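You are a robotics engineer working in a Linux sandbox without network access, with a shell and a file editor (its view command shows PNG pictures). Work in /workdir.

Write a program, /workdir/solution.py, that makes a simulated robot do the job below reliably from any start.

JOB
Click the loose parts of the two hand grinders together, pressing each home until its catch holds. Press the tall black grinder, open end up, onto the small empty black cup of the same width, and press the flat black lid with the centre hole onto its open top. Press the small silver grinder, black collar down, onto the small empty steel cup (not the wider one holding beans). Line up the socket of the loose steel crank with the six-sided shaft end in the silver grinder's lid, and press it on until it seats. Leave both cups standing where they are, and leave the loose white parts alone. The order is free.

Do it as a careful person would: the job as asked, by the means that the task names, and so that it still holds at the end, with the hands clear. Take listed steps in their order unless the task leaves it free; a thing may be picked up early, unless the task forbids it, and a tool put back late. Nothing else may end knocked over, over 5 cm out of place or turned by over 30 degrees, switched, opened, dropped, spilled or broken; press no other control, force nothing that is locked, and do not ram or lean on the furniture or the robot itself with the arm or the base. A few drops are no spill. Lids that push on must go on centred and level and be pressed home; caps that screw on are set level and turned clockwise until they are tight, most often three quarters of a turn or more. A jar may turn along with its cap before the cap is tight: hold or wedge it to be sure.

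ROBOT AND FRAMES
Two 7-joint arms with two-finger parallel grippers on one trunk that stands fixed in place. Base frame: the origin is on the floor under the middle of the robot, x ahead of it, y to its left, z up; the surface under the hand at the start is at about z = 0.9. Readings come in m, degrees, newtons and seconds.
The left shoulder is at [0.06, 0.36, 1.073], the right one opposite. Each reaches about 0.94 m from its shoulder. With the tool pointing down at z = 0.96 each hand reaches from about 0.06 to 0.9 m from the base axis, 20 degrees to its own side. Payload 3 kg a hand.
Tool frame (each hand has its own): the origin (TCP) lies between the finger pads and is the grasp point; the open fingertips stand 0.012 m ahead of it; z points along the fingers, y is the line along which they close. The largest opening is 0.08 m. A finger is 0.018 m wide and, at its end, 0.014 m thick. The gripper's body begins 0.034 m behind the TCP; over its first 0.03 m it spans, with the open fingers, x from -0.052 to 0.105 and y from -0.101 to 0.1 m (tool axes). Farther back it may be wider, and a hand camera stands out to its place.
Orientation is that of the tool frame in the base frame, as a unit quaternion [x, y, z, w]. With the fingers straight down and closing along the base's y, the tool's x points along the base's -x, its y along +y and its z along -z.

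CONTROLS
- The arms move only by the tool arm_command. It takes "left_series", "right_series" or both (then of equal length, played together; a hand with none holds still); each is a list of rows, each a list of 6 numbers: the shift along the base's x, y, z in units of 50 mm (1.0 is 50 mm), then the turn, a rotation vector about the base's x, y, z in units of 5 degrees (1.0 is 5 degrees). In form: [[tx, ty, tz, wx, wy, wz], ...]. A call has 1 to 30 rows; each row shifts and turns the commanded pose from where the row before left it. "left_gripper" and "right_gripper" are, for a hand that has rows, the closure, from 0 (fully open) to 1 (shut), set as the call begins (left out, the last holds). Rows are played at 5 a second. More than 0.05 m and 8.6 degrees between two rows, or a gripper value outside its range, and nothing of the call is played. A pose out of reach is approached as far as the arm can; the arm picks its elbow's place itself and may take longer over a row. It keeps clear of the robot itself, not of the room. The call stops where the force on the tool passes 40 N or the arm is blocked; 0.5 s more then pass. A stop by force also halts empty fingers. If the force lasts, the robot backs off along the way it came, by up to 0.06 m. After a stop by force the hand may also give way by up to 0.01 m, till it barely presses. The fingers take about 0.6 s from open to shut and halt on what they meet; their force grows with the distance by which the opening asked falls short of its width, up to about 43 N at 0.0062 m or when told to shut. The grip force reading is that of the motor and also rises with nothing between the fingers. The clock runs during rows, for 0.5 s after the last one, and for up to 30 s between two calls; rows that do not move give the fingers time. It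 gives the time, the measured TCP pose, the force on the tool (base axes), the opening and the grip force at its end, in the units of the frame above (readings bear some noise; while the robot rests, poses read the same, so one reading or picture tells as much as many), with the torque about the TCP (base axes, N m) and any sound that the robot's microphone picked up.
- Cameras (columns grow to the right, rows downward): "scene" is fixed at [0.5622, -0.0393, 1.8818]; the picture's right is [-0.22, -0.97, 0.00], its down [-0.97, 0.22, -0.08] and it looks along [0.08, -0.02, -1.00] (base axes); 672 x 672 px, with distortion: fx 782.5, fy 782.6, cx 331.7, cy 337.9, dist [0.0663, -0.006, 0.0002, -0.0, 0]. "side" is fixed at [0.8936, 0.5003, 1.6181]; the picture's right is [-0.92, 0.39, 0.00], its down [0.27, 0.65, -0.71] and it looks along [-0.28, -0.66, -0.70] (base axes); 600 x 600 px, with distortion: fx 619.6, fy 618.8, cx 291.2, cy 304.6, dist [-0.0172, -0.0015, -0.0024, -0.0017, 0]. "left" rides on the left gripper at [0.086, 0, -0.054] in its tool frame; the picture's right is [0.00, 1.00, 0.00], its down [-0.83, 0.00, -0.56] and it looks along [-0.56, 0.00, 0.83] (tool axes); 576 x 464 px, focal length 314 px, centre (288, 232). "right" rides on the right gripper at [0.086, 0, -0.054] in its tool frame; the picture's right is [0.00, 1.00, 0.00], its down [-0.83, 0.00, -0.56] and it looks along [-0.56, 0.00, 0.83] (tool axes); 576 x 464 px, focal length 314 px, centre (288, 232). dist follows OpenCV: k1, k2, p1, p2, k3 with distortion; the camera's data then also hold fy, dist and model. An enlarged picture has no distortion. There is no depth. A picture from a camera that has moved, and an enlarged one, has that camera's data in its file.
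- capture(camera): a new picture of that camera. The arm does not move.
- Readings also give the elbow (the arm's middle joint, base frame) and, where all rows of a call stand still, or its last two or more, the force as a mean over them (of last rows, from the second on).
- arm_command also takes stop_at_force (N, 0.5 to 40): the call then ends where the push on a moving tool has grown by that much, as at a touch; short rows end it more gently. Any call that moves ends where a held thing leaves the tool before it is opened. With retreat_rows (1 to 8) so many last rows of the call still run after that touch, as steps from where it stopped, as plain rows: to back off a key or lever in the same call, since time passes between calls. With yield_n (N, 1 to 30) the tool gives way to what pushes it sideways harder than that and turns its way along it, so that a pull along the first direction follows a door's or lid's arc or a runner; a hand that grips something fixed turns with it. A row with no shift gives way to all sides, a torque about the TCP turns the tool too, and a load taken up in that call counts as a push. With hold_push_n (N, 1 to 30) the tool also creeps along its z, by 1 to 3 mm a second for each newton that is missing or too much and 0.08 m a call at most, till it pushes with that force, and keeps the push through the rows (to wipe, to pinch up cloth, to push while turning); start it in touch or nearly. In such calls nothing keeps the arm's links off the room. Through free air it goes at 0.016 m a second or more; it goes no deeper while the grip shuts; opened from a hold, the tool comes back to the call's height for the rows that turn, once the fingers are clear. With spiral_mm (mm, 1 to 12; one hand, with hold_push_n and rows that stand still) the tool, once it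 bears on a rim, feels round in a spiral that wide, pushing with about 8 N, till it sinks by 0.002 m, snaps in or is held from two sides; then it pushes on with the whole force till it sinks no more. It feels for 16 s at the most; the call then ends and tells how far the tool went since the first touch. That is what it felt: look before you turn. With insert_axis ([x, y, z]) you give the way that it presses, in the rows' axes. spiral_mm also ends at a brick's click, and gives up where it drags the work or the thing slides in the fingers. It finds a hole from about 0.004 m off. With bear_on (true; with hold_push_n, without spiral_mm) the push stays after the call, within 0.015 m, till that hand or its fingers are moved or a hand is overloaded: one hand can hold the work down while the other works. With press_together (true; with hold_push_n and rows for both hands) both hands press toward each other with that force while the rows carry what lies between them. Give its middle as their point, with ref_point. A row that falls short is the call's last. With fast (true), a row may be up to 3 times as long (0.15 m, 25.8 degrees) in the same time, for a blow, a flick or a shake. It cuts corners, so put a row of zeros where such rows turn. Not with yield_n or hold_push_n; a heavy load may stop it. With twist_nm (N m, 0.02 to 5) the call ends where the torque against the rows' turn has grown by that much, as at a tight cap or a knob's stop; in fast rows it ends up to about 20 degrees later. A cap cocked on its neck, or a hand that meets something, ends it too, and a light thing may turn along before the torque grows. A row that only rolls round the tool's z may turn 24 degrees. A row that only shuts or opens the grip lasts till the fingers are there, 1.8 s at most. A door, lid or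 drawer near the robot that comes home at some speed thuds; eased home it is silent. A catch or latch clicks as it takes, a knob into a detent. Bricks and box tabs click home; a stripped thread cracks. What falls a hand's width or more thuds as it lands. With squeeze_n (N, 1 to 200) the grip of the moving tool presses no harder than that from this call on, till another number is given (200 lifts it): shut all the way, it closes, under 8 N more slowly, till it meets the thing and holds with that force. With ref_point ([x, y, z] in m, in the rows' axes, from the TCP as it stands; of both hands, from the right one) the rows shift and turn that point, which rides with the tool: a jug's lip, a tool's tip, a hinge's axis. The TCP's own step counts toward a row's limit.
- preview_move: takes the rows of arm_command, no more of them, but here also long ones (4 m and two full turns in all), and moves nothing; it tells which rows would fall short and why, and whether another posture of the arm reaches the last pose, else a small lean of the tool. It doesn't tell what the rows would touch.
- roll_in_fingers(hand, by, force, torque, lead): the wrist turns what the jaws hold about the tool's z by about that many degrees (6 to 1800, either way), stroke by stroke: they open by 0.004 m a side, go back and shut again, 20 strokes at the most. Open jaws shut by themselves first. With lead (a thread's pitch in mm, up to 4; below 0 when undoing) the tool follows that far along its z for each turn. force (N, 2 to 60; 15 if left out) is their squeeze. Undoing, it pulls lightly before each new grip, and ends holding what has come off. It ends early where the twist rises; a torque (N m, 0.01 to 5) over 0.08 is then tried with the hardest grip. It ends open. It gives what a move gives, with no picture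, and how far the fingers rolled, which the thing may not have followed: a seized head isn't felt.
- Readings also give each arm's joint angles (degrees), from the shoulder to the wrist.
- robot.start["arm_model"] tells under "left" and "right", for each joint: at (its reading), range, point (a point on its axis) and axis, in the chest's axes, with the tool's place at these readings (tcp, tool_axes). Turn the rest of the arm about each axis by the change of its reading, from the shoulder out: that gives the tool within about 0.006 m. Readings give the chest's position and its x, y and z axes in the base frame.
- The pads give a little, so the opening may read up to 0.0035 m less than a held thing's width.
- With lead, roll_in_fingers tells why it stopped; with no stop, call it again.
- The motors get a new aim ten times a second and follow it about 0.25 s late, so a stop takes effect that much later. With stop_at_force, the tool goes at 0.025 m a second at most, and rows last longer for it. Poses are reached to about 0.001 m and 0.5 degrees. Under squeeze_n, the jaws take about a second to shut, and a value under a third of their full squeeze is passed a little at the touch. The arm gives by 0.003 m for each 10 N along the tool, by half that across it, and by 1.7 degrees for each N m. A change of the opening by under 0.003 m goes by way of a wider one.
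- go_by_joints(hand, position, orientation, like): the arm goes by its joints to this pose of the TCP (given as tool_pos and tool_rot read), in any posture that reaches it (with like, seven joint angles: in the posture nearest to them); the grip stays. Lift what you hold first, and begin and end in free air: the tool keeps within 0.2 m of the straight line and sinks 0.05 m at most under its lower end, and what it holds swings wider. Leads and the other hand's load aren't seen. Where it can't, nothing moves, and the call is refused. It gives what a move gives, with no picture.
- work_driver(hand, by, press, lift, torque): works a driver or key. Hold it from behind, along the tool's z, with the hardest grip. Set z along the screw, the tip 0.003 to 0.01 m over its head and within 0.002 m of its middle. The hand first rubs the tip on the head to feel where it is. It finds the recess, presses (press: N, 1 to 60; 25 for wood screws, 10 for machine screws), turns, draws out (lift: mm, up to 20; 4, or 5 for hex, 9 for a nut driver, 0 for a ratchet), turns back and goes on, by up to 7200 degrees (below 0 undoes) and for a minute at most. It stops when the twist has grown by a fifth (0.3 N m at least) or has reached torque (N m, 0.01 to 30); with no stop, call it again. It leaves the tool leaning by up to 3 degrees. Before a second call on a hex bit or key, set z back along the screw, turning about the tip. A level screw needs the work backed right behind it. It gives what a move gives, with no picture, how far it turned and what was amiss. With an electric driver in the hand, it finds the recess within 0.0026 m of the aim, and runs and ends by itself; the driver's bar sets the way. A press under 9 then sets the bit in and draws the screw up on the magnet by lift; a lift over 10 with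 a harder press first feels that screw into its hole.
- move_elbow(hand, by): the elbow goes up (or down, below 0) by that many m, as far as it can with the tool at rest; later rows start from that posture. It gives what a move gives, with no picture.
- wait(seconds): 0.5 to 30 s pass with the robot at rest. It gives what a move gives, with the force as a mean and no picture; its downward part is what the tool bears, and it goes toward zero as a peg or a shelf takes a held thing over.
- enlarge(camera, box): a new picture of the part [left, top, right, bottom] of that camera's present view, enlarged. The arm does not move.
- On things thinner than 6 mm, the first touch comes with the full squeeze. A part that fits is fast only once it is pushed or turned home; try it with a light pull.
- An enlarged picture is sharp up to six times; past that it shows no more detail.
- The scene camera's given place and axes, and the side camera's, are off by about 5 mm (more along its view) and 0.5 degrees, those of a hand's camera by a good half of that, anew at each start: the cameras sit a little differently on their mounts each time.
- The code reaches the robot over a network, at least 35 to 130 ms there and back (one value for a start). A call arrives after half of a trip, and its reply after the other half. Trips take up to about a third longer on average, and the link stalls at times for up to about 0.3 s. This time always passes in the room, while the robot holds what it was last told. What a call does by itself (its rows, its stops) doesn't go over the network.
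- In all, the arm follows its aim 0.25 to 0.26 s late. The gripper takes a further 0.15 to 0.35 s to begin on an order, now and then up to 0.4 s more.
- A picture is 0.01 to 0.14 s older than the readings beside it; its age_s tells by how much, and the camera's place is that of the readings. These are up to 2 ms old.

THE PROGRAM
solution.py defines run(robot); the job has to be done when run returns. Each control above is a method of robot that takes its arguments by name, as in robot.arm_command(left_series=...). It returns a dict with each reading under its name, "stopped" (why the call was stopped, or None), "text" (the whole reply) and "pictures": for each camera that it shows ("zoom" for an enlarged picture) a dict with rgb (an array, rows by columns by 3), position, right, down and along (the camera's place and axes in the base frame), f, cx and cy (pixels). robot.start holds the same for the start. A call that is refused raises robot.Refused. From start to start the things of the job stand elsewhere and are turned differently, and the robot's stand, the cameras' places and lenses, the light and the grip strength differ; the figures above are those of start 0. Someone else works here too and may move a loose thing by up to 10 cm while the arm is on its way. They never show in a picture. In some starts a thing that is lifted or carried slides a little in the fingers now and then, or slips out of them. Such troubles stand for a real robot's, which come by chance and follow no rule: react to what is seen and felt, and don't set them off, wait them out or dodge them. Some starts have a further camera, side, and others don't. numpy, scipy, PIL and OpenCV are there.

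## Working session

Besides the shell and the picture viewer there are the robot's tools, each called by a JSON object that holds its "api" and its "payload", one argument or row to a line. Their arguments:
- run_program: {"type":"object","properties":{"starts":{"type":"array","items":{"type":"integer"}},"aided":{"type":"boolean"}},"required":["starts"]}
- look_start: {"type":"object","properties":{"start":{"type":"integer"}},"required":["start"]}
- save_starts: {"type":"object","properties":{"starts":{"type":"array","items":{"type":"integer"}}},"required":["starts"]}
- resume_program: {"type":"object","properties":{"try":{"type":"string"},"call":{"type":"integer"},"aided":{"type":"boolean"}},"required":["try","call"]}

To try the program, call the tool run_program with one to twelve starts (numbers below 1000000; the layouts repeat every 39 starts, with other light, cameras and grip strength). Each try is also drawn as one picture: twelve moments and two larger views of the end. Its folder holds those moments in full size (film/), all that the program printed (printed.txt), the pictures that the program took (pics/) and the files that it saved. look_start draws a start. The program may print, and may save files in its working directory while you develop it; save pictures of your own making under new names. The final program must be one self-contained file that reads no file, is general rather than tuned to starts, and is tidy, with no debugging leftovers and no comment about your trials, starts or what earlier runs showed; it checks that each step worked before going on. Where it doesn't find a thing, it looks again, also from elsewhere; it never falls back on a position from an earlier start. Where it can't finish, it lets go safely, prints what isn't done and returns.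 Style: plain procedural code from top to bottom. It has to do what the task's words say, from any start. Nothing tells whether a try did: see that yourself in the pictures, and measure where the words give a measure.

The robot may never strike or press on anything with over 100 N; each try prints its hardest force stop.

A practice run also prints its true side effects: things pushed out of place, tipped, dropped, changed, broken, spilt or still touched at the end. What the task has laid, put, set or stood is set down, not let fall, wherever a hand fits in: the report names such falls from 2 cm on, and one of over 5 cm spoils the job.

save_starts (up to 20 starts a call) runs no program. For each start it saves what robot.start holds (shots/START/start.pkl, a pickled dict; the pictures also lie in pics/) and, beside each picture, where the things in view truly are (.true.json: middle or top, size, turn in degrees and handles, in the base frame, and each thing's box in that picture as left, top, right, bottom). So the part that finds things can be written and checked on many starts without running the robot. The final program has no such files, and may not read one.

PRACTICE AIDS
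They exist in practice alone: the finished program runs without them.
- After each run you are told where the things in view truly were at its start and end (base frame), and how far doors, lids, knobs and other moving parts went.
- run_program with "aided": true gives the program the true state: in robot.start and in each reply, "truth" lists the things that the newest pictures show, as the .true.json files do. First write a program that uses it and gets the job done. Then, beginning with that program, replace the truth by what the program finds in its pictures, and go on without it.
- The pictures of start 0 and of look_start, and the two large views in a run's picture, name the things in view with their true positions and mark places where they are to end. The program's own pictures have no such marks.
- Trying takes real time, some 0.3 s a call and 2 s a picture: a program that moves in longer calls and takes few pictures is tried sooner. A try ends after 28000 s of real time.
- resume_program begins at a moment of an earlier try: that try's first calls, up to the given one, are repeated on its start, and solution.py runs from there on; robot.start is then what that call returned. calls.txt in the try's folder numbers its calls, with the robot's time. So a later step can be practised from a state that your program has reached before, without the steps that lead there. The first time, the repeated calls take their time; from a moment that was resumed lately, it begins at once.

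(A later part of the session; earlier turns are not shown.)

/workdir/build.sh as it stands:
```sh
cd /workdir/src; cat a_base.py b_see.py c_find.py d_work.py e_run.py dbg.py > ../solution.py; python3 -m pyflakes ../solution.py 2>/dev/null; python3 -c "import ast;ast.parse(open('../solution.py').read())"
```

```bash
cd /workdir; cat src/c_find.py; cat src/e_run.py src/dbg.py
```

```text
# ---------------------------------------------------------------- searching the table

def lay(view, image, cells):
    """What the image shows at each cell of a grid; zero where it is out of view."""
    return cv2.remap(image, np.clip(project(view, cells), -9, 9999).astype(np.float32), None, cv2.INTER_LINEAR)


def disc(radius):
    reach = np.arange(-int(radius), int(radius) + 1)
    return (np.hypot(*np.meshgrid(reach, reach)) <= radius).astype(np.uint8)


def slack(view):
    """How far from its true place a thing on the table may show in the view."""
    return 0.011 if view["hand"] is None else 0.0015 if view["hand"] in state["calibrated"] else 0.0045


def with_masks(view):
    """Add to a view where the fingers leave it free, where it shows bare wood, and its brightness against the wood's."""
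    rows, columns = view["wood"].shape
    view["free"] = np.ones((rows, columns), np.float32)
    if view["hand"]:
        view["free"][round(0.69 * rows):, np.abs(np.arange(columns) - view["cx"]) > 0.19 * columns] = 0
    if "hidden" in view:
        view["free"][round(0.69 * rows):] = view["free"][pixels_of(view, view["hidden"])] = 0
    wood = view["wood"] * view["free"] > 0.35
    if wood.mean() < 0.02:
        return None
    view["bare"] = view["free"] * (view["wood"] > 0.55 * np.median(view["wood"][wood]))
    view["shade"] = view["light"] / np.median(view["light"][wood])
    return view


def table_outline(views):
    """The sides of the table's top as far as it has been seen, as rows (outward normal, offset)."""
    wide = (np.subtract(AREA[0], 0.2), np.add(AREA[1], 0.4))
    cells = level_grid(*wide, state["table"], COARSE)
    bare, free = np.sum([lay(view, np.dstack([view["bare"], view["free"]]), cells) for view in views], 0).transpose(2, 0, 1)
    wood = ndimage.binary_opening((bare > 0.6 * free) & (bare > 1.5), disc(3))
    return ConvexHull(cells[wood][:, :2]).equations


def ring_map(views, height):
    """Per cell of the plane at that height: how well a round top shows there, and how bright it is."""
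    offsets = np.arange(-RADIUS - FINE, RADIUS + 1.5 * FINE, FINE)
    offsets = (offsets - offsets.mean()) + 1j * (offsets - offsets.mean())[:, None]
    ring = np.exp(-((np.abs(offsets) - RADIUS + 0.0005) / FINE) ** 2)
    kernel = -ring / ring.sum() * np.exp(2j * np.angle(offsets))
    inside = disc(0.75 * RADIUS / FINE).astype(np.float32)
    cells = level_grid(*AREA, state["table"] + height, FINE)
    score, shade, count = 0, 0, 0
    for view in views:
        seen = lay(view, np.dstack([view["edges"], view["shade"], view["free"]]), cells)
        field = seen[..., 0] + 1j * seen[..., 1]
        along_y, along_x = np.gradient((project(view, cells) @ [1, 1j]).astype(np.complex64))
        across = np.conj(1j * np.sqrt(field))
        field = -np.abs(field) * np.exp(2j * np.arctan2((across * along_y).real, (across * along_x).real))
        fit = cv2.filter2D(field.real, -1, kernel.real) + cv2.filter2D(field.imag, -1, kernel.imag)
        shows = cv2.filter2D(seen[..., 3], -1, inside / inside.sum()) > 0.95
        score = score + shows * cv2.dilate(fit, disc(slack(view) / FINE))
        shade = shade + shows * cv2.filter2D(seen[..., 2], -1, inside / inside.sum())
        count = count + shows
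    return cv2.GaussianBlur(score / (count + 1), (0, 0), 1), shade / np.maximum(count, 1)


def hidden_spots(views):
    """The spots over the table through which no view sees bare wood, as far as they rest on the table."""
    masks = [cv2.erode(np.dstack([view["bare"], view["free"]]), disc(1 + 400 * slack(view))) for view in views]
    heights = state["table"] + np.arange(COARSE / 2, TALLEST, COARSE)
    spots, hidden = np.array([level_grid(*AREA, height, COARSE) for height in heights]), [False]
    for cells in spots:
        bare, seen = np.sum([lay(view, mask, cells) * over_table(view, cells)[..., None]
                             for view, mask in zip(views, masks)], 0).transpose(2, 0, 1)
        hidden.append((bare < 0.2 * seen + 0.1) & ((seen > 1.5) | hidden[-1]))
    hidden = np.array(hidden[1:])
    low = hidden & (spots[..., 2] < state["table"] + 0.06)
    hidden &= ndimage.binary_dilation(low.any(0), disc(0.02 / COARSE))
    return spots[ndimage.binary_propagation(low, mask=low | ndimage.binary_opening(hidden, np.ones((1, 3, 3))))]


def over_table(view, spots):
    """Whether the view has the table behind the spots."""
    eye = camera_of(view)[0]
    return from_edge(eye + (spots - eye) * (eye[2] - state["table"]) / (eye[2] - spots[..., 2:])) > 0.01


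def pixels_of(view, balls):
    """Where in the view the balls show."""
    mask, eye = np.zeros(view["wood"].shape, np.uint8), camera_of(view)[0]
    for ball in balls:
        radius = 1.3 * (ball[3] + slack(view)) * view["f"] / np.linalg.norm(ball[:3] - eye)
        cv2.circle(mask, np.clip(project(view, ball[:3]), -999, 9999).astype(int).tolist(), round(radius), 1, -1)
    return mask > 0


def height_map(views):
    """How high things stand on each cell: at most as high as is hidden, and about as high as the views prove.

    What hides the wood on a line of sight is at least as high as the lowest hidden spot on that line.
    """
    spots = hidden_spots(views)
    known = [ball for name, thing in state["things"].items()
             for ball in placed(balls_of(name), thing["place"], thing["axes"])]
    heights, proven = spots[:, 2] - state["table"], np.zeros(len(spots))
    for view in views:
        size = np.array(view["bare"].shape) - 1
        pixels = tuple(np.clip(project(view, spots)[:, ::-1].round(), 0, size).astype(int).T)
        lowest = np.full(view["bare"].shape, TALLEST, np.float32)
        np.minimum.at(lowest, pixels, heights)
        thing = cv2.erode(view["free"] - view["bare"], disc(2), borderValue=0) * ~pixels_of(view, known)
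        proven = np.maximum(proven, (cv2.erode(lowest, disc(5)) * thing)[pixels] * over_table(view, spots))
    most, least = np.zeros((2, *level_grid(*AREA, 0, COARSE).shape[:2]), np.float32)
    cells = tuple(((spots[:, :2] - AREA[0]) / COARSE).round().astype(int).T[::-1])
    np.maximum.at(most, cells, heights + COARSE / 2)
    np.maximum.at(least, cells, proven)
    return np.minimum(most, 1.4 * cv2.dilate(least, disc(0.03 / COARSE)) + 0.025)


def unexplained(heights):
    """The height map without the things whose places are known."""
    columns, cells = obstacles(), level_grid(*AREA, 0, COARSE)
    aside = np.linalg.norm(cells[..., None, :2] - columns[:, :2], axis=3) - columns[:, 2]
    return heights * (aside.min(2, initial=1) > 0.012)


def rests_of(name):
    """The ways in which a part can lie along the table's x: its axes and its origin's height."""
    if name == "crank":
        return [(turn("y", CRANK_PITCH), HEIGHT[name])] + [(turn("YX", [-2.5, roll]), 0.0067) for roll in (-89, 89)]
    return [(turn("y", 90), RADIUS)] if "grinder" in name else []


def footprint_matches(name, covered):
    """The poses of rest at which the part's footprint best matches the covered cells of the table; the best first."""
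    offsets, matches = level_grid([-25 * COARSE] * 2, [25.5 * COARSE] * 2, 0, COARSE), []
    for rest, height in rests_of(name):
        cells = level_grid(*AREA, state["table"] + height, COARSE)
        for axes in [turn("z", heading) @ rest for heading in range(0, 360, 6)]:
            balls = placed(balls_of(name), np.zeros(3), axes)
            aside = (np.linalg.norm(offsets[..., None, :2] - balls[:, :2], axis=3) - balls[:, 3]).min(2)
            inside, around = aside < 0.002, np.abs(aside - 0.016) < 0.008
            match = cv2.filter2D(covered, -1, inside / inside.sum() - around / around.sum())
            for row, column in np.argwhere((match > 0.35) & (match == cv2.dilate(match, disc(4)))):
                matches.append((match[row, column], cells[row, column], axes))
    poses = []
    for _, place, axes in sorted(matches, key=lambda match: -match[0]):
        if all(np.linalg.norm(place - other[0]) > 0.04 or angle_between(axes, other[1]) > 40 for other in poses):
            poses.append((place, axes))
    return poses


def find_lying(robot, name, covered):
    """Look closely at the likeliest of the covered patches till the part is found lying on one."""
    guesses = [guess for guess in footprint_matches(name, covered.astype(np.float32))
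               if min(np.linalg.norm(guess[0] - shoulder) for shoulder in SHOULDER.values()) < 1]
    for _ in range(3):
        if not guesses:
            return
        middles = np.array([place + axes @ middle_of(name) for place, axes in guesses])
        near = np.linalg.norm(middles - middles[0], axis=1) < 0.04
        hand = HANDS[int(middles[0, 1] < 0)]
        park(robot, HANDS[hand == "left"])
        calibrate(robot, hand)
        poses = [guesses[index] for index in np.flatnonzero(near)[:8]]
        if viewpoints(hand, middles[0], 0.05) and measure_lying(robot, hand, name, poses, bearing(hand, middles[0])):
            return
        guesses = [guesses[index] for index in np.flatnonzero(~near)]


def find_top(views, name, earlier):
    """Find the thing's round top and note its place, and that of all that is joined to it."""
    score, shade = ring_map(views, standing_height(name))
    cells = level_grid(*AREA, state["table"] + standing_height(name), FINE)
    score[(shade < SHADE[name][0]) | (shade > SHADE[name][1])] *= 0.5
    for other, thing in state["things"].items():
        score[np.linalg.norm((cells - thing["place"])[..., :2], axis=2) < 0.04 * (other != "crank")] = 0
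    ranked = score.copy()
    for other, place in state["doubts"]:
        ranked[np.linalg.norm(cells - place, axis=2) < 0.02 * (other == name)] *= 0.8
    best = np.unravel_index(np.argmax(ranked * (score > 0.3)), score.shape)
    print("   found", name, cells[best].round(3), score[best].round(2), shade[best].round(2))  #DBG
    if score[best] <= 0.3:
        return
    for part in stack_of(name):
        thing = earlier.get(part)
        if not thing or np.linalg.norm(thing["place"][:2] - cells[best][:2]) > 0.008 or thing["axes"][2, 2] < 0.5:
            thing = {"place": np.r_[cells[best][:2], state["table"] + standing_height(part)],
                     "axes": thing["axes"] if thing and part == "crank" else np.eye(3)}
        state["things"][part] = thing


def stack_of(name):
    """The thing and all that is joined to it."""
    stack = {name}
    for part in 2 * list(SEAT.keys() - state["loose"]):
        if stack & {part, SEAT[part]}:
            stack |= {part, SEAT[part]}
    return stack


def map_room(heights):
    """Note for every spot over the table how far it is from what the height map shows."""
    levels = np.arange(0, TALLEST + 0.12, COARSE)[:, None, None]
    free = levels >= heights * ndimage.binary_opening(heights > 0, np.ones((2, 2)))
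    free[0, 0, 0] = False
    state["room"] = (ndimage.distance_transform_edt(free) - 0.5) * COARSE


def look_from(robot, hand, poses):
    views = []
    for place, axes in poses:
        place = place + 0.01 * whim() * state["random"].uniform(-1, 1, 3) * [1, 1, 0]
        travel(robot, hand, within_reach(hand, place, axes), axes, exact=False)
        views.append(capture(robot, hand))
    return views


def survey(robot):
    """Find the things of the job, however they lie, and map what else stands on the table."""
    for hand in HANDS:
        if np.linalg.norm(tool_pose(hand)[0][:2] - SHOULDER[hand][:2]) > 0.34:
            rise(robot, hand)
    for hand in HANDS:
        park(robot, hand)
    views = [capture(robot, camera) for camera in state["lens"] if camera not in HANDS]
    for hand, side in zip(HANDS, (1, -1)):
        set_jaws(robot, hand, 0.08)
        views += look_from(robot, hand, [(np.array([x, side * y, state["table"] + 0.345]), attitude(side * heading, lean))
                                         for x, y, heading, lean in LOOKOUTS])
        park(robot, hand)
    views = [view for view in map(with_masks, views) if view]
    state["outline"] = table_outline(views)
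    earlier, state["things"] = state["things"], {}
    for name in bare_tops():
        find_top(views, name, earlier)
    heights = unexplained(height_map(views))
    map_room(heights)
    for name in ("black grinder", "silver grinder", "crank"):
        if name in state["loose"] and name not in state["things"]:
            find_lying(robot, name, (heights > 0) & ~state["clutter"])
            heights = unexplained(heights)
            map_room(heights)
    if len(state["things"]) == len(HEIGHT):
        state["clutter"] = heights > 0


def follow_seat(robot, hand):
    """Look for the seat of the held part round its last place; say whether it was found."""
    name = SEAT[state["held"][hand]["name"]]
    rise(robot, hand)
    place = np.r_[tool_pose(hand)[0][:2], state["table"] + TALLEST + 0.06]
    axes = attitude(tool_angles(hand, *tool_pose(hand))[0], -10)
    sides = (-0.17, -0.1, 0.1, 0.17) if "cup" in name else (-0.07, 0, 0.07)
    views = look_from(robot, hand, [(place + axes @ [0, side, 0], axes) for side in sides])
    for view in views:
        view["hidden"] = placed(state["held"][hand]["balls"], *view["tool"])
    earlier = {part: state["things"].pop(part, None) for part in stack_of(name)}
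    find_top([view for view in map(with_masks, views) if view], name, earlier)
    return name in state["things"]


# ---------------------------------------------------------------- the job

def begin(robot):
    shape = level_grid(*AREA, 0, COARSE).shape[:2]
    state.update(reply=robot.start, lens=robot.start["pictures"], clicks=0, table=0.9, tables=[], things={},
                 loose=set(SEAT), held=dict.fromkeys(HANDS), mount={hand: np.zeros(6) for hand in HANDS},
                 calibrated=set(), clutter=np.zeros(shape, bool), doubts=[], unreached=[], setbacks=0,
                 random=np.random.default_rng(0))
    state["aim"] = {hand: tool_pose(hand) for hand in HANDS}
    map_room(np.zeros(shape))


def holding_hand():
    return next((hand for hand in HANDS if state["held"][hand]), None)


def work(robot):
    """Find the things and join them; raises at the first step that does not work."""
    hand = holding_hand()
    if hand and follow_seat(robot, hand) and state["held"][hand]["aside"] is None:
        measure_seat(robot, hand, state["held"][hand]["name"], tool_angles(hand, *tool_pose(hand))[0])
        fit_in(robot, hand)
    elif hand:
        put_down(robot, hand)
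    survey(robot)
    for name in open_jobs():
        if "grinder" not in name and is_fallen(name):
            set_upright(robot, name)
    for _ in range(8):
        if not state["loose"]:
            return
        choice = next_choice()
        fetch(robot, choice)
        (fit_in if choice["aside"] is None else put_down)(robot, choice["hand"])
    raise RuntimeError("the parts were only moved about")


def finish(robot):
    """Let go of what is still held, bring both hands clear, and tell what is not done."""
    for hand in HANDS:
        try:
            if state["held"][hand]:
                put_down(robot, hand)
        except (RuntimeError, robot.Refused) as trouble:
            print(trouble)
        if state["held"][hand]:
            lower(robot, hand, tool_pose(hand)[0][2] - state["table"], 4, step=0.005)
            release(robot, hand)
        try:
            rise(robot, hand)
            park(robot, hand)
        except (RuntimeError, robot.Refused) as trouble:
            print(trouble)
    for name in sorted(state["loose"]):
        print(f"not done: the {name} is not on the {SEAT[name]}")


def run(robot):
    begin(robot)
    while state["loose"] and state["setbacks"] < PATIENCE:
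        try:
            work(robot)
        except (RuntimeError, ValueError, robot.Refused) as trouble:
            print("ERR", trouble)
            state["setbacks"] += 1
    finish(robot)
    capture(robot, "scene"); print("END", state["loose"], state["setbacks"], state["clicks"], " " * 3000)  #DBG
import pickle, os  #DBG
np.set_printoptions(precision=4, suppress=True, linewidth=200)  #DBG
def trace(hand, r, options):  #DBG
    extra = [l[:150] for l in r['text'].split('\n') if not l.startswith(('time_s', 'left_', 'right_', 'chest', 'stopped')) and 'joints allow' not in l]  #DBG
    print(f"{r['time_s']:.1f}", hand[0], *r[hand + '_tool_pos'], tool_angles(hand, *tool_pose(hand)).round(1), 'F', *r[hand + '_contact_force'], 'T', *r[hand + '_torque'], 'g', r[hand + '_finger_gap'], 'e', ((tool_pose(hand)[0] - state['aim'][hand][0]) * 1000).round(1), 'J', *np.round(r[hand + '_joint angles']).astype(int), 'E', *np.round(r[hand + '_elbow'], 3), options or '', (r['stopped'] or '')[:330], extra or '')  #DBG
def keep(view):  #DBG
    state['n'] = state.get('n', 0) + 1  #DBG
    view['id'] = state['n']  #DBG
    d = dict(view, truth=state['truth'], mount={k: v.copy() for k, v in state['mount'].items()}, table=state['table'], time=state['reply']['time_s'], held=pickle.loads(pickle.dumps(state['held'])), things=pickle.loads(pickle.dumps(state['things'])), gap=view['hand'] and opening_of(view['hand']))  #DBG
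    d['rest'] = {k: state[k] for k in ('loose', 'clutter', 'outline', 'tables', 'calibrated', 'doubts', 'setbacks', 'unreached') if k in state}  #DBG
    d['rest']['heights'] = (state['room'] < 0).sum(0).astype(np.uint8)  #DBG
    d['rgb'] = cv2.imencode('.png', view['rgb'])[1]  #DBG
    pickle.dump(d, open(f"view_{state['n']:03d}.pkl", 'wb'))  #DBG
TN={'black grinder':'tall coffee grinder','silver grinder':'small coffee grinder','lid':'tall grinder lid','crank':'small grinder crank handle'}  #DBG
def true_grip(hand):  #DBG
    p, A = held_pose(hand)  #DBG
    return [('TRUE', ((np.array(t['centre']) - p) @ A * 1000).round(1), t.get('yaw'), t.get('tilt')) for t in state['truth'] or [] if t['name'] == TN[state['held'][hand]['name']]]  #DBG
def show(robot, hand, name):  #DBG
    for t in state['truth'] or []:  #DBG
        if t['name'] == TN[name]: print('   TRUE', name, state['n'], t['centre'], t.get('yaw'), t.get('tilt'))  #DBG
```

```bash
cd /workdir; cat src/d_work.py
```

```text
# ---------------------------------------------------------------- choosing a grip

def fingertip(lean, inset):
    """A point on the fingertips' end, in the tool frame, that nears their lowest edge as the tool leans."""
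    return np.array([np.clip(lean * 0.0004, inset - FINGER_WIDTH / 2, FINGER_WIDTH / 2 - inset), 0, FINGERTIP])


def grips_of(name, across):
    """The tool's poses in the part's frame from which the jaws hold it well and leave its joint free."""
    if across:
        return [(-depth * UP, attitude(0, lean)) for depth in (0.025, 0.045, 0.07)
                for lean in (-105, -90, -75, 75, 90, 105)]
    if "grinder" in name:
        leans = np.arange(50, 71, 5) if is_fallen(name) else np.arange(0, 36, 5)
        depths = np.minimum((PALM - RADIUS * np.sin(np.radians(leans))) / np.cos(np.radians(leans)), 0.027)
        return [(-depth * UP, attitude(0, lean)) for depth, lean in zip(depths, leans)]
    if is_fallen(name):
        return []
    target, leans = ([0, 0, -0.0068], range(-45, 16, 5)) if name == "lid" else ([0.002, 0, -0.0055], range(-25, 41, 5))
    return [(target - attitude(0, lean) @ fingertip(lean, 0.002), attitude(0, lean)) for lean in leans]


def lean_of(axes):
    return np.degrees(np.arctan2(-axes[2, 0], -axes[2, 2]))


def tool_for(grip, place, axes):
    """The tool's pose at which a part in this grip has the given pose."""
    return place + axes @ grip[0], axes @ grip[1]


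def grip_on(tool, place, axes):
    return (tool[0] - place) @ axes, axes.T @ tool[1]


def held_pose(hand):
    (place, axes), grip = tool_pose(hand), state["held"][hand]["grip"]
    return place - axes @ grip[1].T @ grip[0], axes @ grip[1].T


def load_of(name, grip):
    """Balls in the tool frame that cover a part in this grip."""
    return placed(balls_of(name), -grip[0] @ grip[1], grip[1].T)


def cheapest(hand, name, grip, poses, columns, load=None, wider=0):
    """Of the poses that the part may have, the one that suits the arm best: (cost, pose)."""
    best = (np.inf, None)
    for pose in poses:
        low, axes = tool_for(grip, *pose)
        high = low + 0.045 * UP
        if not in_reach(hand, high, axes) or not in_reach(hand, low, axes):
            continue
        room = min(clearance(hand, spot, axes, columns, WIDTH[name] + 0.02 + wider, load) for spot in (low, high))
        twist = abs(tool_angles(hand, low, axes)[0] - bearing(hand, low))
        cost = 3000 * max(0, 0.025 - room) + 0.03 * twist + 300 * max(0, stretch(hand, high, axes) - 0.66) + whim()
        if room > 0.003 and cost < best[0]:
            best = (cost, pose)
    return best


ANY_TURN = np.array([turn("z", heading) for heading in range(0, 360, 12)])


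def home_of(name):
    """Where the part's origin is once it is pressed home."""
    return state["things"][SEAT[name]]["place"] + RISE[name] * UP


def rolled(axes, grip):
    """The axes of a lying grinder, rolled so that the grip comes from above."""
    return axes if (axes @ grip[1])[2, 2] < 0 else axes @ turn("z", 180)


def best_pick(hand, name, grip, wider=0):
    place, axes = state["things"][name]["place"], state["things"][name]["axes"]
    turns = [axes] if name == "crank" else [rolled(axes, grip)] if abs(axes[2, 2]) < 0.5 else ANY_TURN @ axes
    return cheapest(hand, name, grip, [(place, axes) for axes in turns], obstacles(without=[name]), wider=wider)


def best_put(hand, name, grip):
    shaft = state["things"][SEAT[name]]["axes"]
    turns = [shaft @ turn("z", heading) for heading in range(0, 360, 60)] if name == "crank" else ANY_TURN
    return cheapest(hand, name, grip, [(home_of(name), axes) for axes in turns],
                    obstacles(without=[name, SEAT[name]]), load_of(name, grip))


def best_rest(hand, name, grip, spot, laid_for):
    """The best pose for the part on the table, its middle at the spot; a grinder may be laid handy for a hand."""
    rest, height = rests_of(name)[0] if laid_for or name == "crank" else (np.eye(3), HEIGHT[name])
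    turns = ANY_TURN @ rest
    if laid_for:
        headings = bearing(laid_for, spot) + WRIST_SIGN[laid_for] * np.arange(130, 181, 10)
        turns = [rolled(turn("z", heading) @ rest, grip) for heading in headings]
    poses = [(np.r_[spot - (axes @ middle_of(name))[:2], state["table"] + height], axes) for axes in turns]
    return cheapest(hand, name, grip, poses, obstacles(without=[name]), load_of(name, grip))


def plan(name, hands=HANDS, aside=None):
    """The hand, grip and poses with which the part is best brought to its seat, or aside (spot, laid for)."""
    plans = []
    for hand in hands:
        for grip in grips_of(name, aside and aside[1]):
            cost, pick = best_pick(hand, name, grip)
            if pick is None:
                continue
            put_cost, put = best_rest(hand, name, grip, *aside) if aside else best_put(hand, name, grip)
            lean = lean_of(pick[1] @ grip[1]) if aside else lean_of(grip[1])
            cost += put_cost + 0.4 * abs(lean) + 3 * max(0, -5 - lean) * (name == "crank")
            if put is not None:
                plans.append({"name": name, "hand": hand, "grip": grip, "pick": pick, "put": put, "aside": aside,
                              "cost": cost})
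    return min(plans, key=lambda one: one["cost"], default=None)


def cost_after(choice):
    """What the choice and the cheapest way to finish after it cost together."""
    name, things, loose = choice["name"], state["things"], state["loose"]
    state["things"] = {**things, name: dict(zip(("place", "axes"), choice["put"]))}
    state["loose"] = loose - {name} if choice["aside"] is None else loose
    early_crank = 20 * (name == "crank" and bool(state["loose"]))
    cost = choice["cost"] + early_crank + best_choice()[0]
    state["things"], state["loose"] = things, loose
    return cost


def open_jobs():
    """The loose parts whose places, and whose seats' places, are known."""
    return [name for name in sorted(state["loose"]) if name in state["things"] and SEAT[name] in state["things"]]


def best_choice():
    """The cost of the cheapest order for the loose parts, and the plan for the first of them."""
    choices = [plan(name) for name in open_jobs() if SEAT[name] not in state["loose"]]
    costs = [(cost_after(choice), choice) for choice in choices if choice]
    return min(costs, key=lambda one: one[0], default=(sum(1000 + 300 * is_fallen(name) for name in open_jobs()), None))


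def free_places(name, near, pull=0.1):
    """Spots on the table with room round them for the part; the best first."""
    spots = level_grid(*AREA, state["table"], 0.02).reshape(-1, 3)
    room = np.minimum(gaps_to(obstacles(without=[name]), np.c_[spots, np.zeros(len(spots))]), from_edge(spots) - 0.03)
    reach = np.min([np.linalg.norm(spots - shoulder, axis=1) for shoulder in SHOULDER.values()], 0)
    worth = np.minimum(room, 0.12) - pull * np.linalg.norm((spots - near)[:, :2], axis=1) - np.maximum(reach - 0.75, 0)
    places = []
    for spot in spots[np.argsort(-worth)[:200], :2]:
        if all(np.linalg.norm(spot - place) > 0.08 for place in places):
            places.append(spot)
    return places


def asides_for(name):
    """Free spots near the part and near its seat, and for a fallen grinder the hands that it may be laid for."""
    spots = [spot for near in (name, SEAT[name]) for spot in free_places(name, state["things"][near]["place"])[:2]]
    if not is_fallen(name):
        return [(spot, None) for spot in np.unique(spots, axis=0)]
    spots += free_places(name, np.array([0.65, 0, 0]), pull=0.5)[:2]
    return [(spot, laid_for) for spot in np.unique(spots, axis=0) for laid_for in (None, *HANDS) if "grinder" in name]


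def next_choice():
    """The plan for the next move: a part to its seat or, where it would be hemmed in, to a free place."""
    costs = [best_choice()]
    if costs[0][0] > 150:
        choices = [plan(name, aside=aside) for name in open_jobs() for aside in asides_for(name)]
        for choice in filter(None, choices):
            unsteady = choice["name"] == "silver grinder" and not choice["aside"][1]
            costs.append((cost_after(choice) + 50 + 100 * unsteady, choice))
    cost, choice = min((one for one in costs if one[1]), key=lambda one: one[0], default=(0, None))
    if not choice:
        raise RuntimeError("no loose part can be reached")
    print("PLAN", choice["name"], choice["hand"], round(lean_of(choice["grip"][1])), round(choice["cost"]), round(cost), choice["aside"])  #DBG
    return choice


# ---------------------------------------------------------------- taking a part

def has_moved(robot, hand, name):
    """Whether a new picture shows the thing off its known place, or does not show it."""
    thing = state["things"][name]

    def outline(eye):
        if name in state["loose"]:
            return edges_of(name, eye)
        return np.vstack([top_edges(name), wall_edges(RADIUS, -0.012, 0, eye)])

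    view = close_up_of(robot, hand, outline, thing["place"], thing["axes"], 0.012)
    place, axes, score, stay = fit_outline([view], outline, thing["place"], thing["axes"],
                                           [0.012, 0.012, 0, 0, 0, 6 * (name == "crank" or is_fallen(name))])
    print("   again", name, view["id"], ((place - thing["place"]) * 1000).round(2), round(angle_between(axes, thing["axes"]), 1), round(score, 2), round(stay, 2))  #DBG
    shift = np.linalg.norm(place - thing["place"])
    return score < 0.2 or (shift > (0.003 if name in state["loose"] else 0.0013) and stay < 0.6 * score)


def measure_seat(robot, hand, name, heading):
    views = measure_top(robot, hand, SEAT[name], heading)
    if name == "crank":
        measure_shaft(views)


def measure_part(robot, hand, name, heading):
    """Measure a loose part; a lid that does not show its top is turned over if it shows its underside."""
    place, axes = state["things"][name]["place"], state["things"][name]["axes"]
    if name == "crank" or is_fallen(name):
        if not measure_lying(robot, hand, name, [(place, axes)], heading):
            raise doubt(name, "is not where it was seen")
        return
    try:
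        measure_top(robot, hand, name, heading)
    except RuntimeError:
        if name == "lid" and measure_lying(robot, hand, name, [(place - HEIGHT[name] * UP, turn("x", 180))], heading):
            set_upright(robot, name)
        raise


def grasp(robot, hand, name, grip, axes, aside=None):
    """Close the jaws on the part below them, which is turned as the axes say, and lift it."""
    thing = state["things"][name]
    place, tool_axes = tool_for(grip, thing["place"], axes)
    if lower(robot, hand, tool_pose(hand)[0][2] - place[2] - 0.003, 6, step=0.005):
        raise RuntimeError(f"the fingers met something on their way to the {name}")
    settle(robot, hand, place, tool_axes)
    set_jaws(robot, hand, 0)
    if abs(opening_of(hand) - WIDTH[name]) > 0.003:
        set_jaws(robot, hand, WIDTH[name] + 0.02)
        raise RuntimeError(f"the jaws did not close on the {name}")
    place, tool_axes = grip_on(tool_pose(hand), thing["place"], axes)
    grip = place * [1, 0, 1], attitude(0, lean_of(tool_axes))
    held = {"name": name, "grip": grip, "balls": load_of(name, grip), "aside": aside, "lying": is_fallen(name),
            "width": WIDTH[name], "skew": (np.zeros(3), np.eye(3)), "sure": True,
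            "seat checked": is_fallen(name)}
    state["held"][hand] = held
    del state["things"][name]
    if shows_in_hand(hand):
        place, axes, _, _ = fit_held(robot, hand, [0.0006 if name == "crank" else 0.001, 0.0003, 0.001, 0.2, 0.7, 0.2])
        held["skew"] = grip_on((place, axes), *held_pose(hand))
    lift(robot, hand, 0.02)
    check_load(hand)


def take(robot, choice):
    """Go over the part, see that it is still there, and take it up as planned."""
    name, hand = choice["name"], choice["hand"]
    place, axes = tool_for(choice["grip"], *choice["pick"])
    travel(robot, hand, place + 0.045 * UP, axes)
    set_jaws(robot, hand, WIDTH[name] + 0.02)
    if has_moved(robot, hand, name):
        raise RuntimeError(f"the {name} has moved")
    grasp(robot, hand, name, choice["grip"], choice["pick"][1], choice["aside"])


def fetch(robot, choice):
    """Measure a part and its seat, and take the part up."""
    name, hand = choice["name"], choice["hand"]
    park(robot, HANDS[hand == "left"])
    set_jaws(robot, hand, 0.08)
    calibrate(robot, hand)
    heading = tool_angles(hand, *tool_for(choice["grip"], *choice["pick"]))[0]
    if choice["aside"] is None:
        measure_seat(robot, hand, name, heading)
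    measure_part(robot, hand, name, heading)
    choice = plan(name, [hand], choice["aside"])
    if not choice:
        raise RuntimeError(f"no grip on the {name} is in reach")
    take(robot, choice)


def shows_in_hand(hand):
    """Whether the hand's camera sees the held part's length, and not just its end."""
    return abs(lean_of(state["held"][hand]["grip"][1])) < 73


def fit_held(robot, hand, *spreads):
    """Fit the held part's outline, skewed as the camera saw it when it was taken, to a new picture.

    Each wider spread is searched only if the one before it gave a poor fit.
    """
    held = state["held"][hand]
    (place, axes), (skew_place, skew_axes) = held_pose(hand), held["skew"]

    def outline(eye):
        edges = edges_of(held["name"], eye)
        if held["name"] == "crank":   # the pads cover the sides of its head
            edges = edges[(np.abs(edges[:, 0, 1]) < 0.0058) | (edges[:, 0, 0] > 0.016)]
        return edges @ skew_axes.T + [skew_place, np.zeros(3)]

    view = close_up_of(robot, hand, outline, place, axes, min(spreads[0][2], 0.02) + 0.002)
    points, fits = outline((camera_of(view)[0] - place) @ axes)[:, 0], []
    for spread in spreads:
        fit = fit_outline([view], outline, place, axes, spread, axes)
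        shown = max(0.5, np.isfinite(sample(view["light"], project(view, fit[0] + points @ fit[1].T))).mean())
        fits.append((fit[0], fit[1], fit[2] / shown, fit[3] / shown))
        slide = fit[0] - TIP[held["name"]] * fit[1][:, 2] - place + TIP[held["name"]] * axes[:, 2]  #DBG
        print("   grip", held["name"], view["id"], "tip", (slide @ axes * 1000).round(2), "turn", Rotation.from_matrix(axes.T @ fit[1]).as_rotvec(degrees=True).round(1), round(fits[-1][2], 2), round(fits[-1][3], 2), true_grip(hand))  #DBG
        if fits[-1][2] > 0.55:
            break
    return fits[-1] if fits[-1][2] > 1.2 * fits[0][2] else fits[0]


def check_grip(robot, hand):
    """See how the part sits in the fingers and take note; say whether it has slid by much.

    A part slides up or down and swings about the pads. It hardly tilts across them,
    unless it is a grinder that hangs by its rim.
    """
    held, before = state["held"][hand], held_pose(hand)
    if "grinder" in held["name"]:
        spreads = [0.007, 0.0003, 0.035, 0.2, 25, 0.2], [0.008, 0.001, 0.04, 7, 28, 0.2]
    else:
        spreads = ([0.0006, 0.0003, 0.006, 0.2, 15, 0.2],)
    place, axes, score, stay = fit_held(robot, hand, *spreads)
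    held["sure"] = score > 0.35
    if stay > 0.88 * score or not held["sure"]:
        return False
    print("SLID")  #DBG
    held["grip"] = grip_on(tool_pose(hand), place, axes)
    held["balls"] = load_of(held["name"], held["grip"])
    return np.linalg.norm(place - before[0]) > 0.003 or angle_between(axes, before[1]) > 3


# ---------------------------------------------------------------- making a joint

def sits_well(hand):
    """Whether the last look at the held part showed it clearly, with the pads on enough of it."""
    held = state["held"][hand]
    return held["sure"] and not ("grinder" in held["name"] and held["grip"][0][2] > 0.001)


def bring(robot, hand):
    """Carry the part over its seat and check both once more; return how the part is to be turned."""
    held = state["held"][hand]
    name = held["name"]
    if skim(robot, hand, home_of(name)) and "grinder" in name:
        check_grip(robot, hand)
    for _ in range(5):
        _, pose = best_put(hand, name, held["grip"])
        if pose is None or not sits_well(hand):
            break
        place, axes = tool_for(held["grip"], *pose)
        ahead = np.cross(axes[:, 1], UP) * 0.0005 * max(0, -lean_of(axes))
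        travel(robot, hand, place + ahead + (TIP[name] - RISE[name] + 0.03) * UP, axes)
        if check_grip(robot, hand) or not sits_well(hand):
            continue
        if held["seat checked"] or not has_moved(robot, hand, SEAT[name]):
            held["seat checked"] = False
            return pose[1]
        measure_seat(robot, hand, name, tool_angles(hand, place, axes)[0])
        held["seat checked"] = True
    put_down(robot, hand)
    raise RuntimeError(f"the {name} cannot be brought to its seat in this grip")


def tip_offset(hand):
    """Where the held part's leading end is against its place at home."""
    name, (place, axes) = state["held"][hand]["name"], held_pose(hand)
    return place - TIP[name] * (axes[:, 2] - UP) - home_of(name)


def feel_in(robot, hand, axes, clicks, misses):
    """Sink the part into its seat and say whether it went in.

    Each landing on the rim makes that spot an unlikely place for the opening, and the
    next try goes where the opening is then most likely to be. A crank that lands on the
    sunken shaft end is off by only a little.
    """
    held = state["held"][hand]
    name, grip = held["name"], held["grip"]
    way = TIP[name] - RISE[name]
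    tip = (-TIP[name] * UP - grip[0]) @ grip[1]
    spots = level_grid([-0.003, -0.003], [0.00305, 0.00305], 0, 0.0001)
    above = way + 0.004
    for _ in range(5):
        odds = (1 + (spots ** 2).sum(2) / 0.0007 ** 2) ** -2
        for miss in misses:
            away = np.linalg.norm((spots - miss)[..., :2], axis=2)
            on_shaft = name == "crank" and miss[2] < way - SHAFT_DEPTH / 2
            odds *= 1 - 0.85 * np.exp(-(away / (0.0004 if on_shaft else 0.0006)) ** 4)
            odds *= 1 + 4 * on_shaft * np.exp(-(away / 0.0012) ** 4)
        aim = spots.reshape(-1, 3)[ndimage.gaussian_filter(odds, 4).argmax()]
        settle(robot, hand, *tool_for(grip, home_of(name) + aim + above * UP, axes), point=tip)
        if not creep(robot, hand, above + 0.006):
            raise RuntimeError(f"the {name} found no seat under it")
        landing = tip_offset(hand)
        print("FEEL", name, (aim * 1000).round(1), (landing * 1000).round(1))  #DBG
        if state["clicks"] > clicks or landing[2] < 0.6 * way:
            return True
        misses.append(landing)
        above = max(landing[2], way - 0.001) + 0.0025
        lift(robot, hand, 0.003)
    return False


def press(robot, hand, clicks, forces, way):
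    """Press straight down, harder each time, till more than so many clicks have been heard."""
    for force in forces:
        lower(robot, hand, way + 0.0006 * force, force)
        print("PRESS", force, (tool_pose(hand)[0] * 1000).round(1), state["clicks"] - clicks)  #DBG
        if state["clicks"] > clicks:
            return True
    return False


def release(robot, hand):
    """Open the jaws, note where the part stays, and rise clear of it."""
    name, (place, axes) = state["held"][hand]["name"], held_pose(hand)
    state["things"][name] = {"place": place, "axes": axes if name == "crank" or axes[2, 2] < 0.5 else np.eye(3)}
    state["held"][hand] = None
    set_jaws(robot, hand, WIDTH[name] + 0.02)
    lift(robot, hand, 0.04 if "grinder" in name else 0.02)


def stand_over_foot(robot, hand):
    """Swing a grinder that has slid down to the table upright over its foot; say whether it was down there."""
    held = state["held"][hand]
    height = HEIGHT[held["name"]]
    for _ in range(3):
        place, axes = held_pose(hand)
        foot = place - height * axes[:, 2]
        if "grinder" not in held["name"] or axes[2, 2] < 0.8 or foot[2] > state["table"] + 0.012:
            return False
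        upright = Rotation.from_rotvec(np.cross(axes[:, 2], UP)).as_matrix() @ axes
        move(robot, hand, [tool_for(held["grip"], np.r_[foot[:2], state["table"] + height + 0.001], upright)], 0.004)
        check_load(hand)
        if not check_grip(robot, hand):
            break
    return True


def carry_aside(robot, hand):
    """Bring the held part over a free place of the table."""
    held = state["held"][hand]
    name = held["name"]
    asides = [(spot, hand if held["lying"] else None) for spot in free_places(name, tool_pose(hand)[0], pull=0.5)]
    for aside in filter(None, [held["aside"], *asides]):
        _, pose = best_rest(hand, name, held["grip"], *aside)
        if pose is not None:
            break
    else:
        raise RuntimeError(f"there is no free place for the {name}")
    if held["aside"]:
        skim(robot, hand, tool_for(held["grip"], *pose)[0])
    for _ in range(3):
        travel(robot, hand, *tool_for(held["grip"], pose[0] + 0.02 * UP, pose[1]))
        if not shows_in_hand(hand) or not check_grip(robot, hand) or stand_over_foot(robot, hand):
            break


def put_down(robot, hand):
    """Set the held part down on the table and let it go."""
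    if not stand_over_foot(robot, hand):
        carry_aside(robot, hand)
    creep(robot, hand, 0.06)
    release(robot, hand)


def press_with_fingertips(robot, hand, name, clicks):
    """Push a part that is already in its seat the rest of the way, with shut fingers on its middle."""
    axes = state["aim"][hand][1]
    place = state["things"][name]["place"] - axes @ fingertip(lean_of(axes), 0)
    set_jaws(robot, hand, 0)
    settle(robot, hand, place + 0.006 * UP, axes)
    home = press(robot, hand, clicks, (12, 20, 30), 0.012)
    print("HOME", name, ((tool_pose(hand)[0] + axes @ fingertip(lean_of(axes), 0) - home_of(name)) * 1000).round(1), home)  #DBG
    lift(robot, hand, 0.03)
    return home


def press_home(robot, hand, axes, clicks):
    """Press the part that has entered its seat and let it go; if it does not click, hold it again."""
    name, grip = state["held"][hand]["name"], state["held"][hand]["grip"]
    clicked = press(robot, hand, clicks, (12, 20, 30) if "grinder" in name else (8,), 0.008)
    print("LEFT", name, (tip_offset(hand) * 1000).round(1))  #DBG
    if not clicked and ("grinder" in name or tip_offset(hand)[2] > 0.5 * (TIP[name] - RISE[name])):
        return False
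    release(robot, hand)
    if "grinder" in name or press_with_fingertips(robot, hand, name, clicks):
        return True
    set_jaws(robot, hand, WIDTH[name] + 0.02)
    grasp(robot, hand, name, grip, axes)
    return False


def fit_in(robot, hand):
    """Bring the held part to its seat and press it in till its catch clicks."""
    name, misses = state["held"][hand]["name"], []
    for _ in range(5):
        axes, clicks = bring(robot, hand), state["clicks"]
        if feel_in(robot, hand, axes, clicks, misses) and press_home(robot, hand, axes, clicks):
            state["things"][name]["place"][2] = home_of(name)[2]
            state["loose"].remove(name)
            print("DONE", name)  #DBG
            return
        lift(robot, hand, 0.025)
    put_down(robot, hand)
    raise RuntimeError(f"the {name} did not go home")


# ---------------------------------------------------------------- righting a fallen crank or lid

def righting_plan(name):
    """The hand, the tool's pose to pinch a fallen crank's knob or an upturned lid, and its pose with that upright."""
    place, axes = state["things"][name]["place"], state["things"][name]["axes"]
    pinch = place + axes @ (KNOB + 0.004 * UP if name == "crank" else np.zeros(3))
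    heading = np.degrees(np.arctan2(axes[1, 2], axes[0, 2])) if name == "crank" else 0
    upright = (KNOB, attitude(180, 30 - CRANK_PITCH)) if name == "crank" else (0.004 * UP, attitude(0, 30))
    plans = []
    for hand in HANDS:
        picks = []
        for lean in range(-45, 1, 5):
            tool_axes = attitude(heading, lean)
            low = np.r_[pinch[:2], state["table"] + 0.001 - tool_axes[2] @ fingertip(2 * lean, 0)]
            grip = grip_on((low + (name == "lid") * np.array([0.006, 0, 0]) * np.sin(np.radians(-lean)), tool_axes),
                           place, axes)
            cost, pose = best_pick(hand, name, grip, 0.012 * (name == "crank"))
            if pose is not None:
                picks.append((cost + 2 * lean, tool_for(grip, *pose)))
        for spot in free_places(name, place)[:4] if picks else []:
            cost, pose = best_rest(hand, name, upright, spot, False)
            if pose is None:
                continue
            (pick_cost, pick), (end, end_axes) = min(picks, key=lambda one: one[0]), tool_for(upright, *pose)
            if in_reach(hand, end + HANGING[name] * (UP - np.cross(UP, end_axes[:, 1])), end_axes):
                plans.append((pick_cost + cost + 50 * np.linalg.norm(spot - place[:2]), hand, pick, (end, end_axes)))
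    return min(plans, key=lambda one: one[0], default=[None])[1:]


def set_upright(robot, name):
    """Pinch the part lightly, tip it up and drag it down over the table, so that it swings round between the pads."""
    found = righting_plan(name)
    if not found:
        return
    hand, pick, (place, axes) = found
    park(robot, HANDS[hand == "left"])
    travel(robot, hand, pick[0] + 0.045 * UP, pick[1])
    width = KNOB_SIZE[0] if name == "crank" else WIDTH[name]
    set_jaws(robot, hand, width + 0.016)
    if has_moved(robot, hand, name) or lower(robot, hand, 0.045, 6, step=0.005):
        raise RuntimeError(f"the {name} is not as it was seen")
    set_jaws(robot, hand, 0, squeeze=12)
    del state["things"][name]
    hanging, back = HANGING[name], np.cross(UP, axes[:, 1])
    lift(robot, hand, hanging - 0.015)
    state["held"][hand] = {"name": name, "balls": np.array([[0, 0, 0, hanging - 0.028]]), "width": width - 0.008}
    try:
        travel(robot, hand, np.r_[(place - hanging * back)[:2], state["table"] + hanging], axes, exact=False)
    finally:
        for _ in range(25):
            if tool_pose(hand)[0][2] < place[2] + 0.003 or not state["held"][hand]:
                break
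            play(robot, hand, [np.r_[0.0016 * back, 0, 0, 0]] * 5, hold_push_n=4, insert_axis=[0, 0, -1])
        state["held"][hand] = None
        set_jaws(robot, hand, width + 0.016)
    raise RuntimeError(f"the {name} has been turned over and has to be found again")
```

```bash
cd /workdir; ls | head -80; ls runs 2>/dev/null | tail -30; cat ls.sh lg.sh; cat res.py
```

```text
build.sh
clutters.pkl
dev.py
dv.py
e1.py
ed.py
fs.py
ft.py
ft2.py
ft3.py
ft4.py
g1.py
g2.py
g3.py
g4.py
g5.py
g6.py
g6a.txt
g6b.txt
g7.py
g8.py
hv.py
lg.sh
lib0.py
ls.sh
mkclutter.py
mont.py
pics
plantest.py
res.py
runs
shots
sl.py
solution.py
src
src_old1
src_old2
src_old3
src_old4
src_old5
src_old6
start0
t.png
t1.py
t10.py
t11.py
t2.py
t3.py
t4.py
t5.py
t6.py
t7.py
t8.py
t9.py
v
vm.py
035_start7
035_start8
036_start19
037_start40
037_start41
037_start42
037_start43
037_start44
037_start45
037_start46
037_start47
037_start48
037_start49
037_start50
037_start51
038_start40
039_start52
039_start53
039_start54
039_start55
039_start56
039_start57
039_start58
039_start79
039_start80
039_start81
039_start82
039_start83
040_start56
041_start54
# a short form of a run's print-out
grep '^ERR\|^PLAN\|^DONE\|^END\|^SLID\|^not done\|^FEEL\|Error' runs/$1/printed.txt | sed 's/array//; s/ grinder//g; s/^FEEL.*/f/; s/  */ /g' | cut -c1-${2:-90} | tr '\n' '|' | sed 's/f|/f/g; s/|PLAN/\nPLAN/g'; echo
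# the non-motion lines of a run's print-out
grep -v '^[0-9.]* [lr] ' runs/$1/printed.txt | grep -v '^$' | grep -v '^   rim\|^SURVEY' | sed 's/array//; s/  */ /g; s/ grinder//; s/\[ /[/g' | cut -c1-${2:-150}
# python3 res.py RUN VIEW [extra.py]: prints the call to resume at, and builds a solution that restores the state of that view
import sys,pickle,re,subprocess
run,vid=sys.argv[1],int(sys.argv[2])
f=f'/workdir/runs/{run}/view_{vid:03d}.pkl'; d=pickle.load(open(f,'rb'))
calls=[l.split() for l in open(f'/workdir/runs/{run}/calls.txt') if l[0].isdigit()]
c=[x for x in calls if x[3]=='arm_command' and float(x[1])<=d['time']+0.051][-1]
print('resume',run,'call',c[:4])
subprocess.run('sh build.sh',shell=True)
s=open('solution.py').read()+f'''
old_begin=begin
def begin(robot):
    old_begin(robot)
    d=pickle.load(open({f!r},'rb'))
    state.update(mount=d['mount'],table=d['table'],things=d['things'],held=d['held'],n=300)
    state.update(d['rest'])
    map_room(d['rest']['heights']*COARSE)
    state['lens']={{h:robot.capture(camera=h)['pictures'][h] for h in HANDS}}
    for k in ('scene','side'):
        try: state['lens'][k]=robot.capture(camera=k)['pictures'][k]
        except robot.Refused: pass
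'''
if len(sys.argv)>3: s+=open(sys.argv[3]).read()
open('solution.py','w').write(s)
```

```bash
cd /workdir; grep -h -o "\[['\"].*" runs/03[2-9]*/printed.txt | sed 's/[0-9.-]\+/N/g' | sort | uniq -c | sort -rn | head -30 | cut -c1-330; echo; grep -v '^$' runs/041_start54/printed.txt | cut -c1-420 | head -30; cat src/x_t9.py
```

```text
    287 ['hardest press of base, trunk or arm so far: N N', 'stops so far: N']
    261 ['right hand out of reach, approached as far as the arm can: row N (row N: joint N, N at its end (N is at the shoulder); short by N m and N degree']
    185 ['left hand out of reach, approached as far as the arm can: row N (row N: joint N at its end (N is at the shoulder); short by N m and N degrees)']
    171 ['heard: snap']
    107 ['right hand out of reach, approached as far as the arm can: row N (row N: joint N, N at its end (N is at the shoulder); short by N m and N degree', 'stops so far: N, the hardest at N N']
     73 ['stops so far: N, the hardest at N N']
     50 ['left hand out of reach, approached as far as the arm can: row N (row N: the arm would meet the other arm; short by N m and N degrees)']
     23 ['right hand out of reach, approached as far as the arm can: row N (row N: joint N at its end (N is at the shoulder); short by N m and N degrees)']
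     22 ['right hand out of reach, approached as far as the arm can: row N (row N: joint N, N at its end (N is at the shoulder); short by N m and N degrees']
     12 ['the left forearm leant on something, up to N N', 'hardest press of base, trunk or arm so far: N N', 'stops so far: N']
      8 ['right hand out of reach, approached as far as the arm can: row N (row N: the arm would meet the other arm; short by N m and N degrees)']
      4 ['right hand out of reach, approached as far as the arm can: row N (row N: joint N, N at its end (N is at the shoulder); short by N m and N degrees', 'stops so far: N, the hardest at N N']
      3 ['heard: snap', 'hardest press of base, trunk or arm so far: N N', 'stops so far: N']
      2 ['left hand out of reach, approached as far as the arm can: row N (row N: joint N, N at its end (N is at the shoulder); short by N m and N degrees']
      2 ['heard: thud']
      2 ['heard: pop']
      1 ['left hand out of reach, approached as far as the arm can: row N (row N: the arm is stretched; short by N m and N degrees)']
      1 ['left hand out of reach, approached as far as the arm can: row N (row N: joint N at its end (N is at the shoulder); short by N m and N degrees)', 'stops so far: N, the hardest at N N']
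      1 ['heard: thud', 'hardest press of base, trunk or arm so far: N N', 'stops so far: N']

start [0.6083, -0.0239, 1.0011] [211.   0.  45.] [-139.7, -14.7, 163.3, 129.2, -43.4, -11.5, -139.1] [0.1956, -0.2795, 1.3596] None ["right joints allow a turn about the tool's z of: [270.0, -170.0]"]
{'stopped': None, 'text': 'right hand would fall short: row 1 (row 1: joint 3 at its end (1 is at the shoulder); short by 0.195 m and 0.0 degrees; another posture of the arm reaches the last pose)', 'right hand would fall short': 'row 1 (row 1: joint 3 at its end (1 is at the shoulder); short by 0.195 m and 0.0 degrees; another posture of the arm reaches the last pose)'}
elbow [0.6085, -0.0241, 1.0011] [211.   0.  45.] [-139.7, -14.7, 163.3, 129.2, -43.5, -11.5, -139.1] [0.1956, -0.2795, 1.3596] None ['right hand out of reach, approached as far as the arm can: row 1']
90.3 r 0.6083 -0.0255 1.0079 [211.    0.2  45.3] F 0.3 -0.2 1.1 T -0.03 0.0 0.0 g 0.0798 e [  -0.2   -1.4 -182.1] J -139 -14 163 129 -44 -11 -138 E 0.193 -0.281 1.359   ['right hand out of reach, approached as far as the arm can: row 1 (row 1: joint 3 at its end (1 is at the shoulder); short by 0.013 m and 0.0 degrees)']
97.0 r 0.3753 -0.3624 1.1413 [-0.1  0.3  0.1] F 0.4 0.5 0.1 T -0.01 -0.01 -0.03 g 0.0798 e [  -4.7   -2.4 -108.7] J -134 56 146 146 -27 85 28 E -0.061 -0.554 1.305   
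98.2 r 0.3754 -0.3621 1.1414 [0.1 0.2 0.2] F -0.7 -0.3 0.0 T -0.02 0.0 0.0 g 0.0798 e [  -4.6   -2.1 -108.6] J -134 56 146 146 -27 86 28 E -0.061 -0.554 1.305   
100.4 r 0.3849 -0.3602 1.2513 [ 0.1 -0.1  0. ] F -0.1 0.1 0.1 T -0.04 0.01 -0.01 g 0.0798 e [ 4.9 -0.2  1.3] J -130 51 151 128 -23 98 27 E -0.034 -0.536 1.331   
elbow [0.3849, -0.36, 1.2511] [ 0. -0.  0.] [-152.6, 43.7, 162.7, 129.1, -12.0, 93.3, 13.8] [-0.0739, -0.4547, 1.3581] None ['right hand out of reach, approached as far as the arm can: row 1']
                                                                                                                                                                                                                                                                                                                                                                                                                                    
def run(robot):
    begin(robot)
    h='right'
    def show(t,r): state['reply']=r; state['aim'][h]=tool_pose(h); print(t, r[h+'_tool_pos'], tool_angles(h,*tool_pose(h)).round(), r[h+'_joint angles'], r[h+'_elbow'], r['stopped'], [l[:200] for l in r['text'].split('\n') if not l.startswith(('time_s', 'left', 'right_', 'chest', 'stopped'))])
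    show('start',robot.start)
    p,a=tool_pose(h)
    r=robot.preview_move(right_series=[[0,0,4,0,0,0]]); print({k:v for k,v in r.items() if k!='pictures'})
    show('elbow',robot.move_elbow(hand=h,by=0.3))
    rise(robot,h)
    park(robot,h)
    show('elbow',robot.move_elbow(hand=h,by=0.3))
    print(' '*3000)
```

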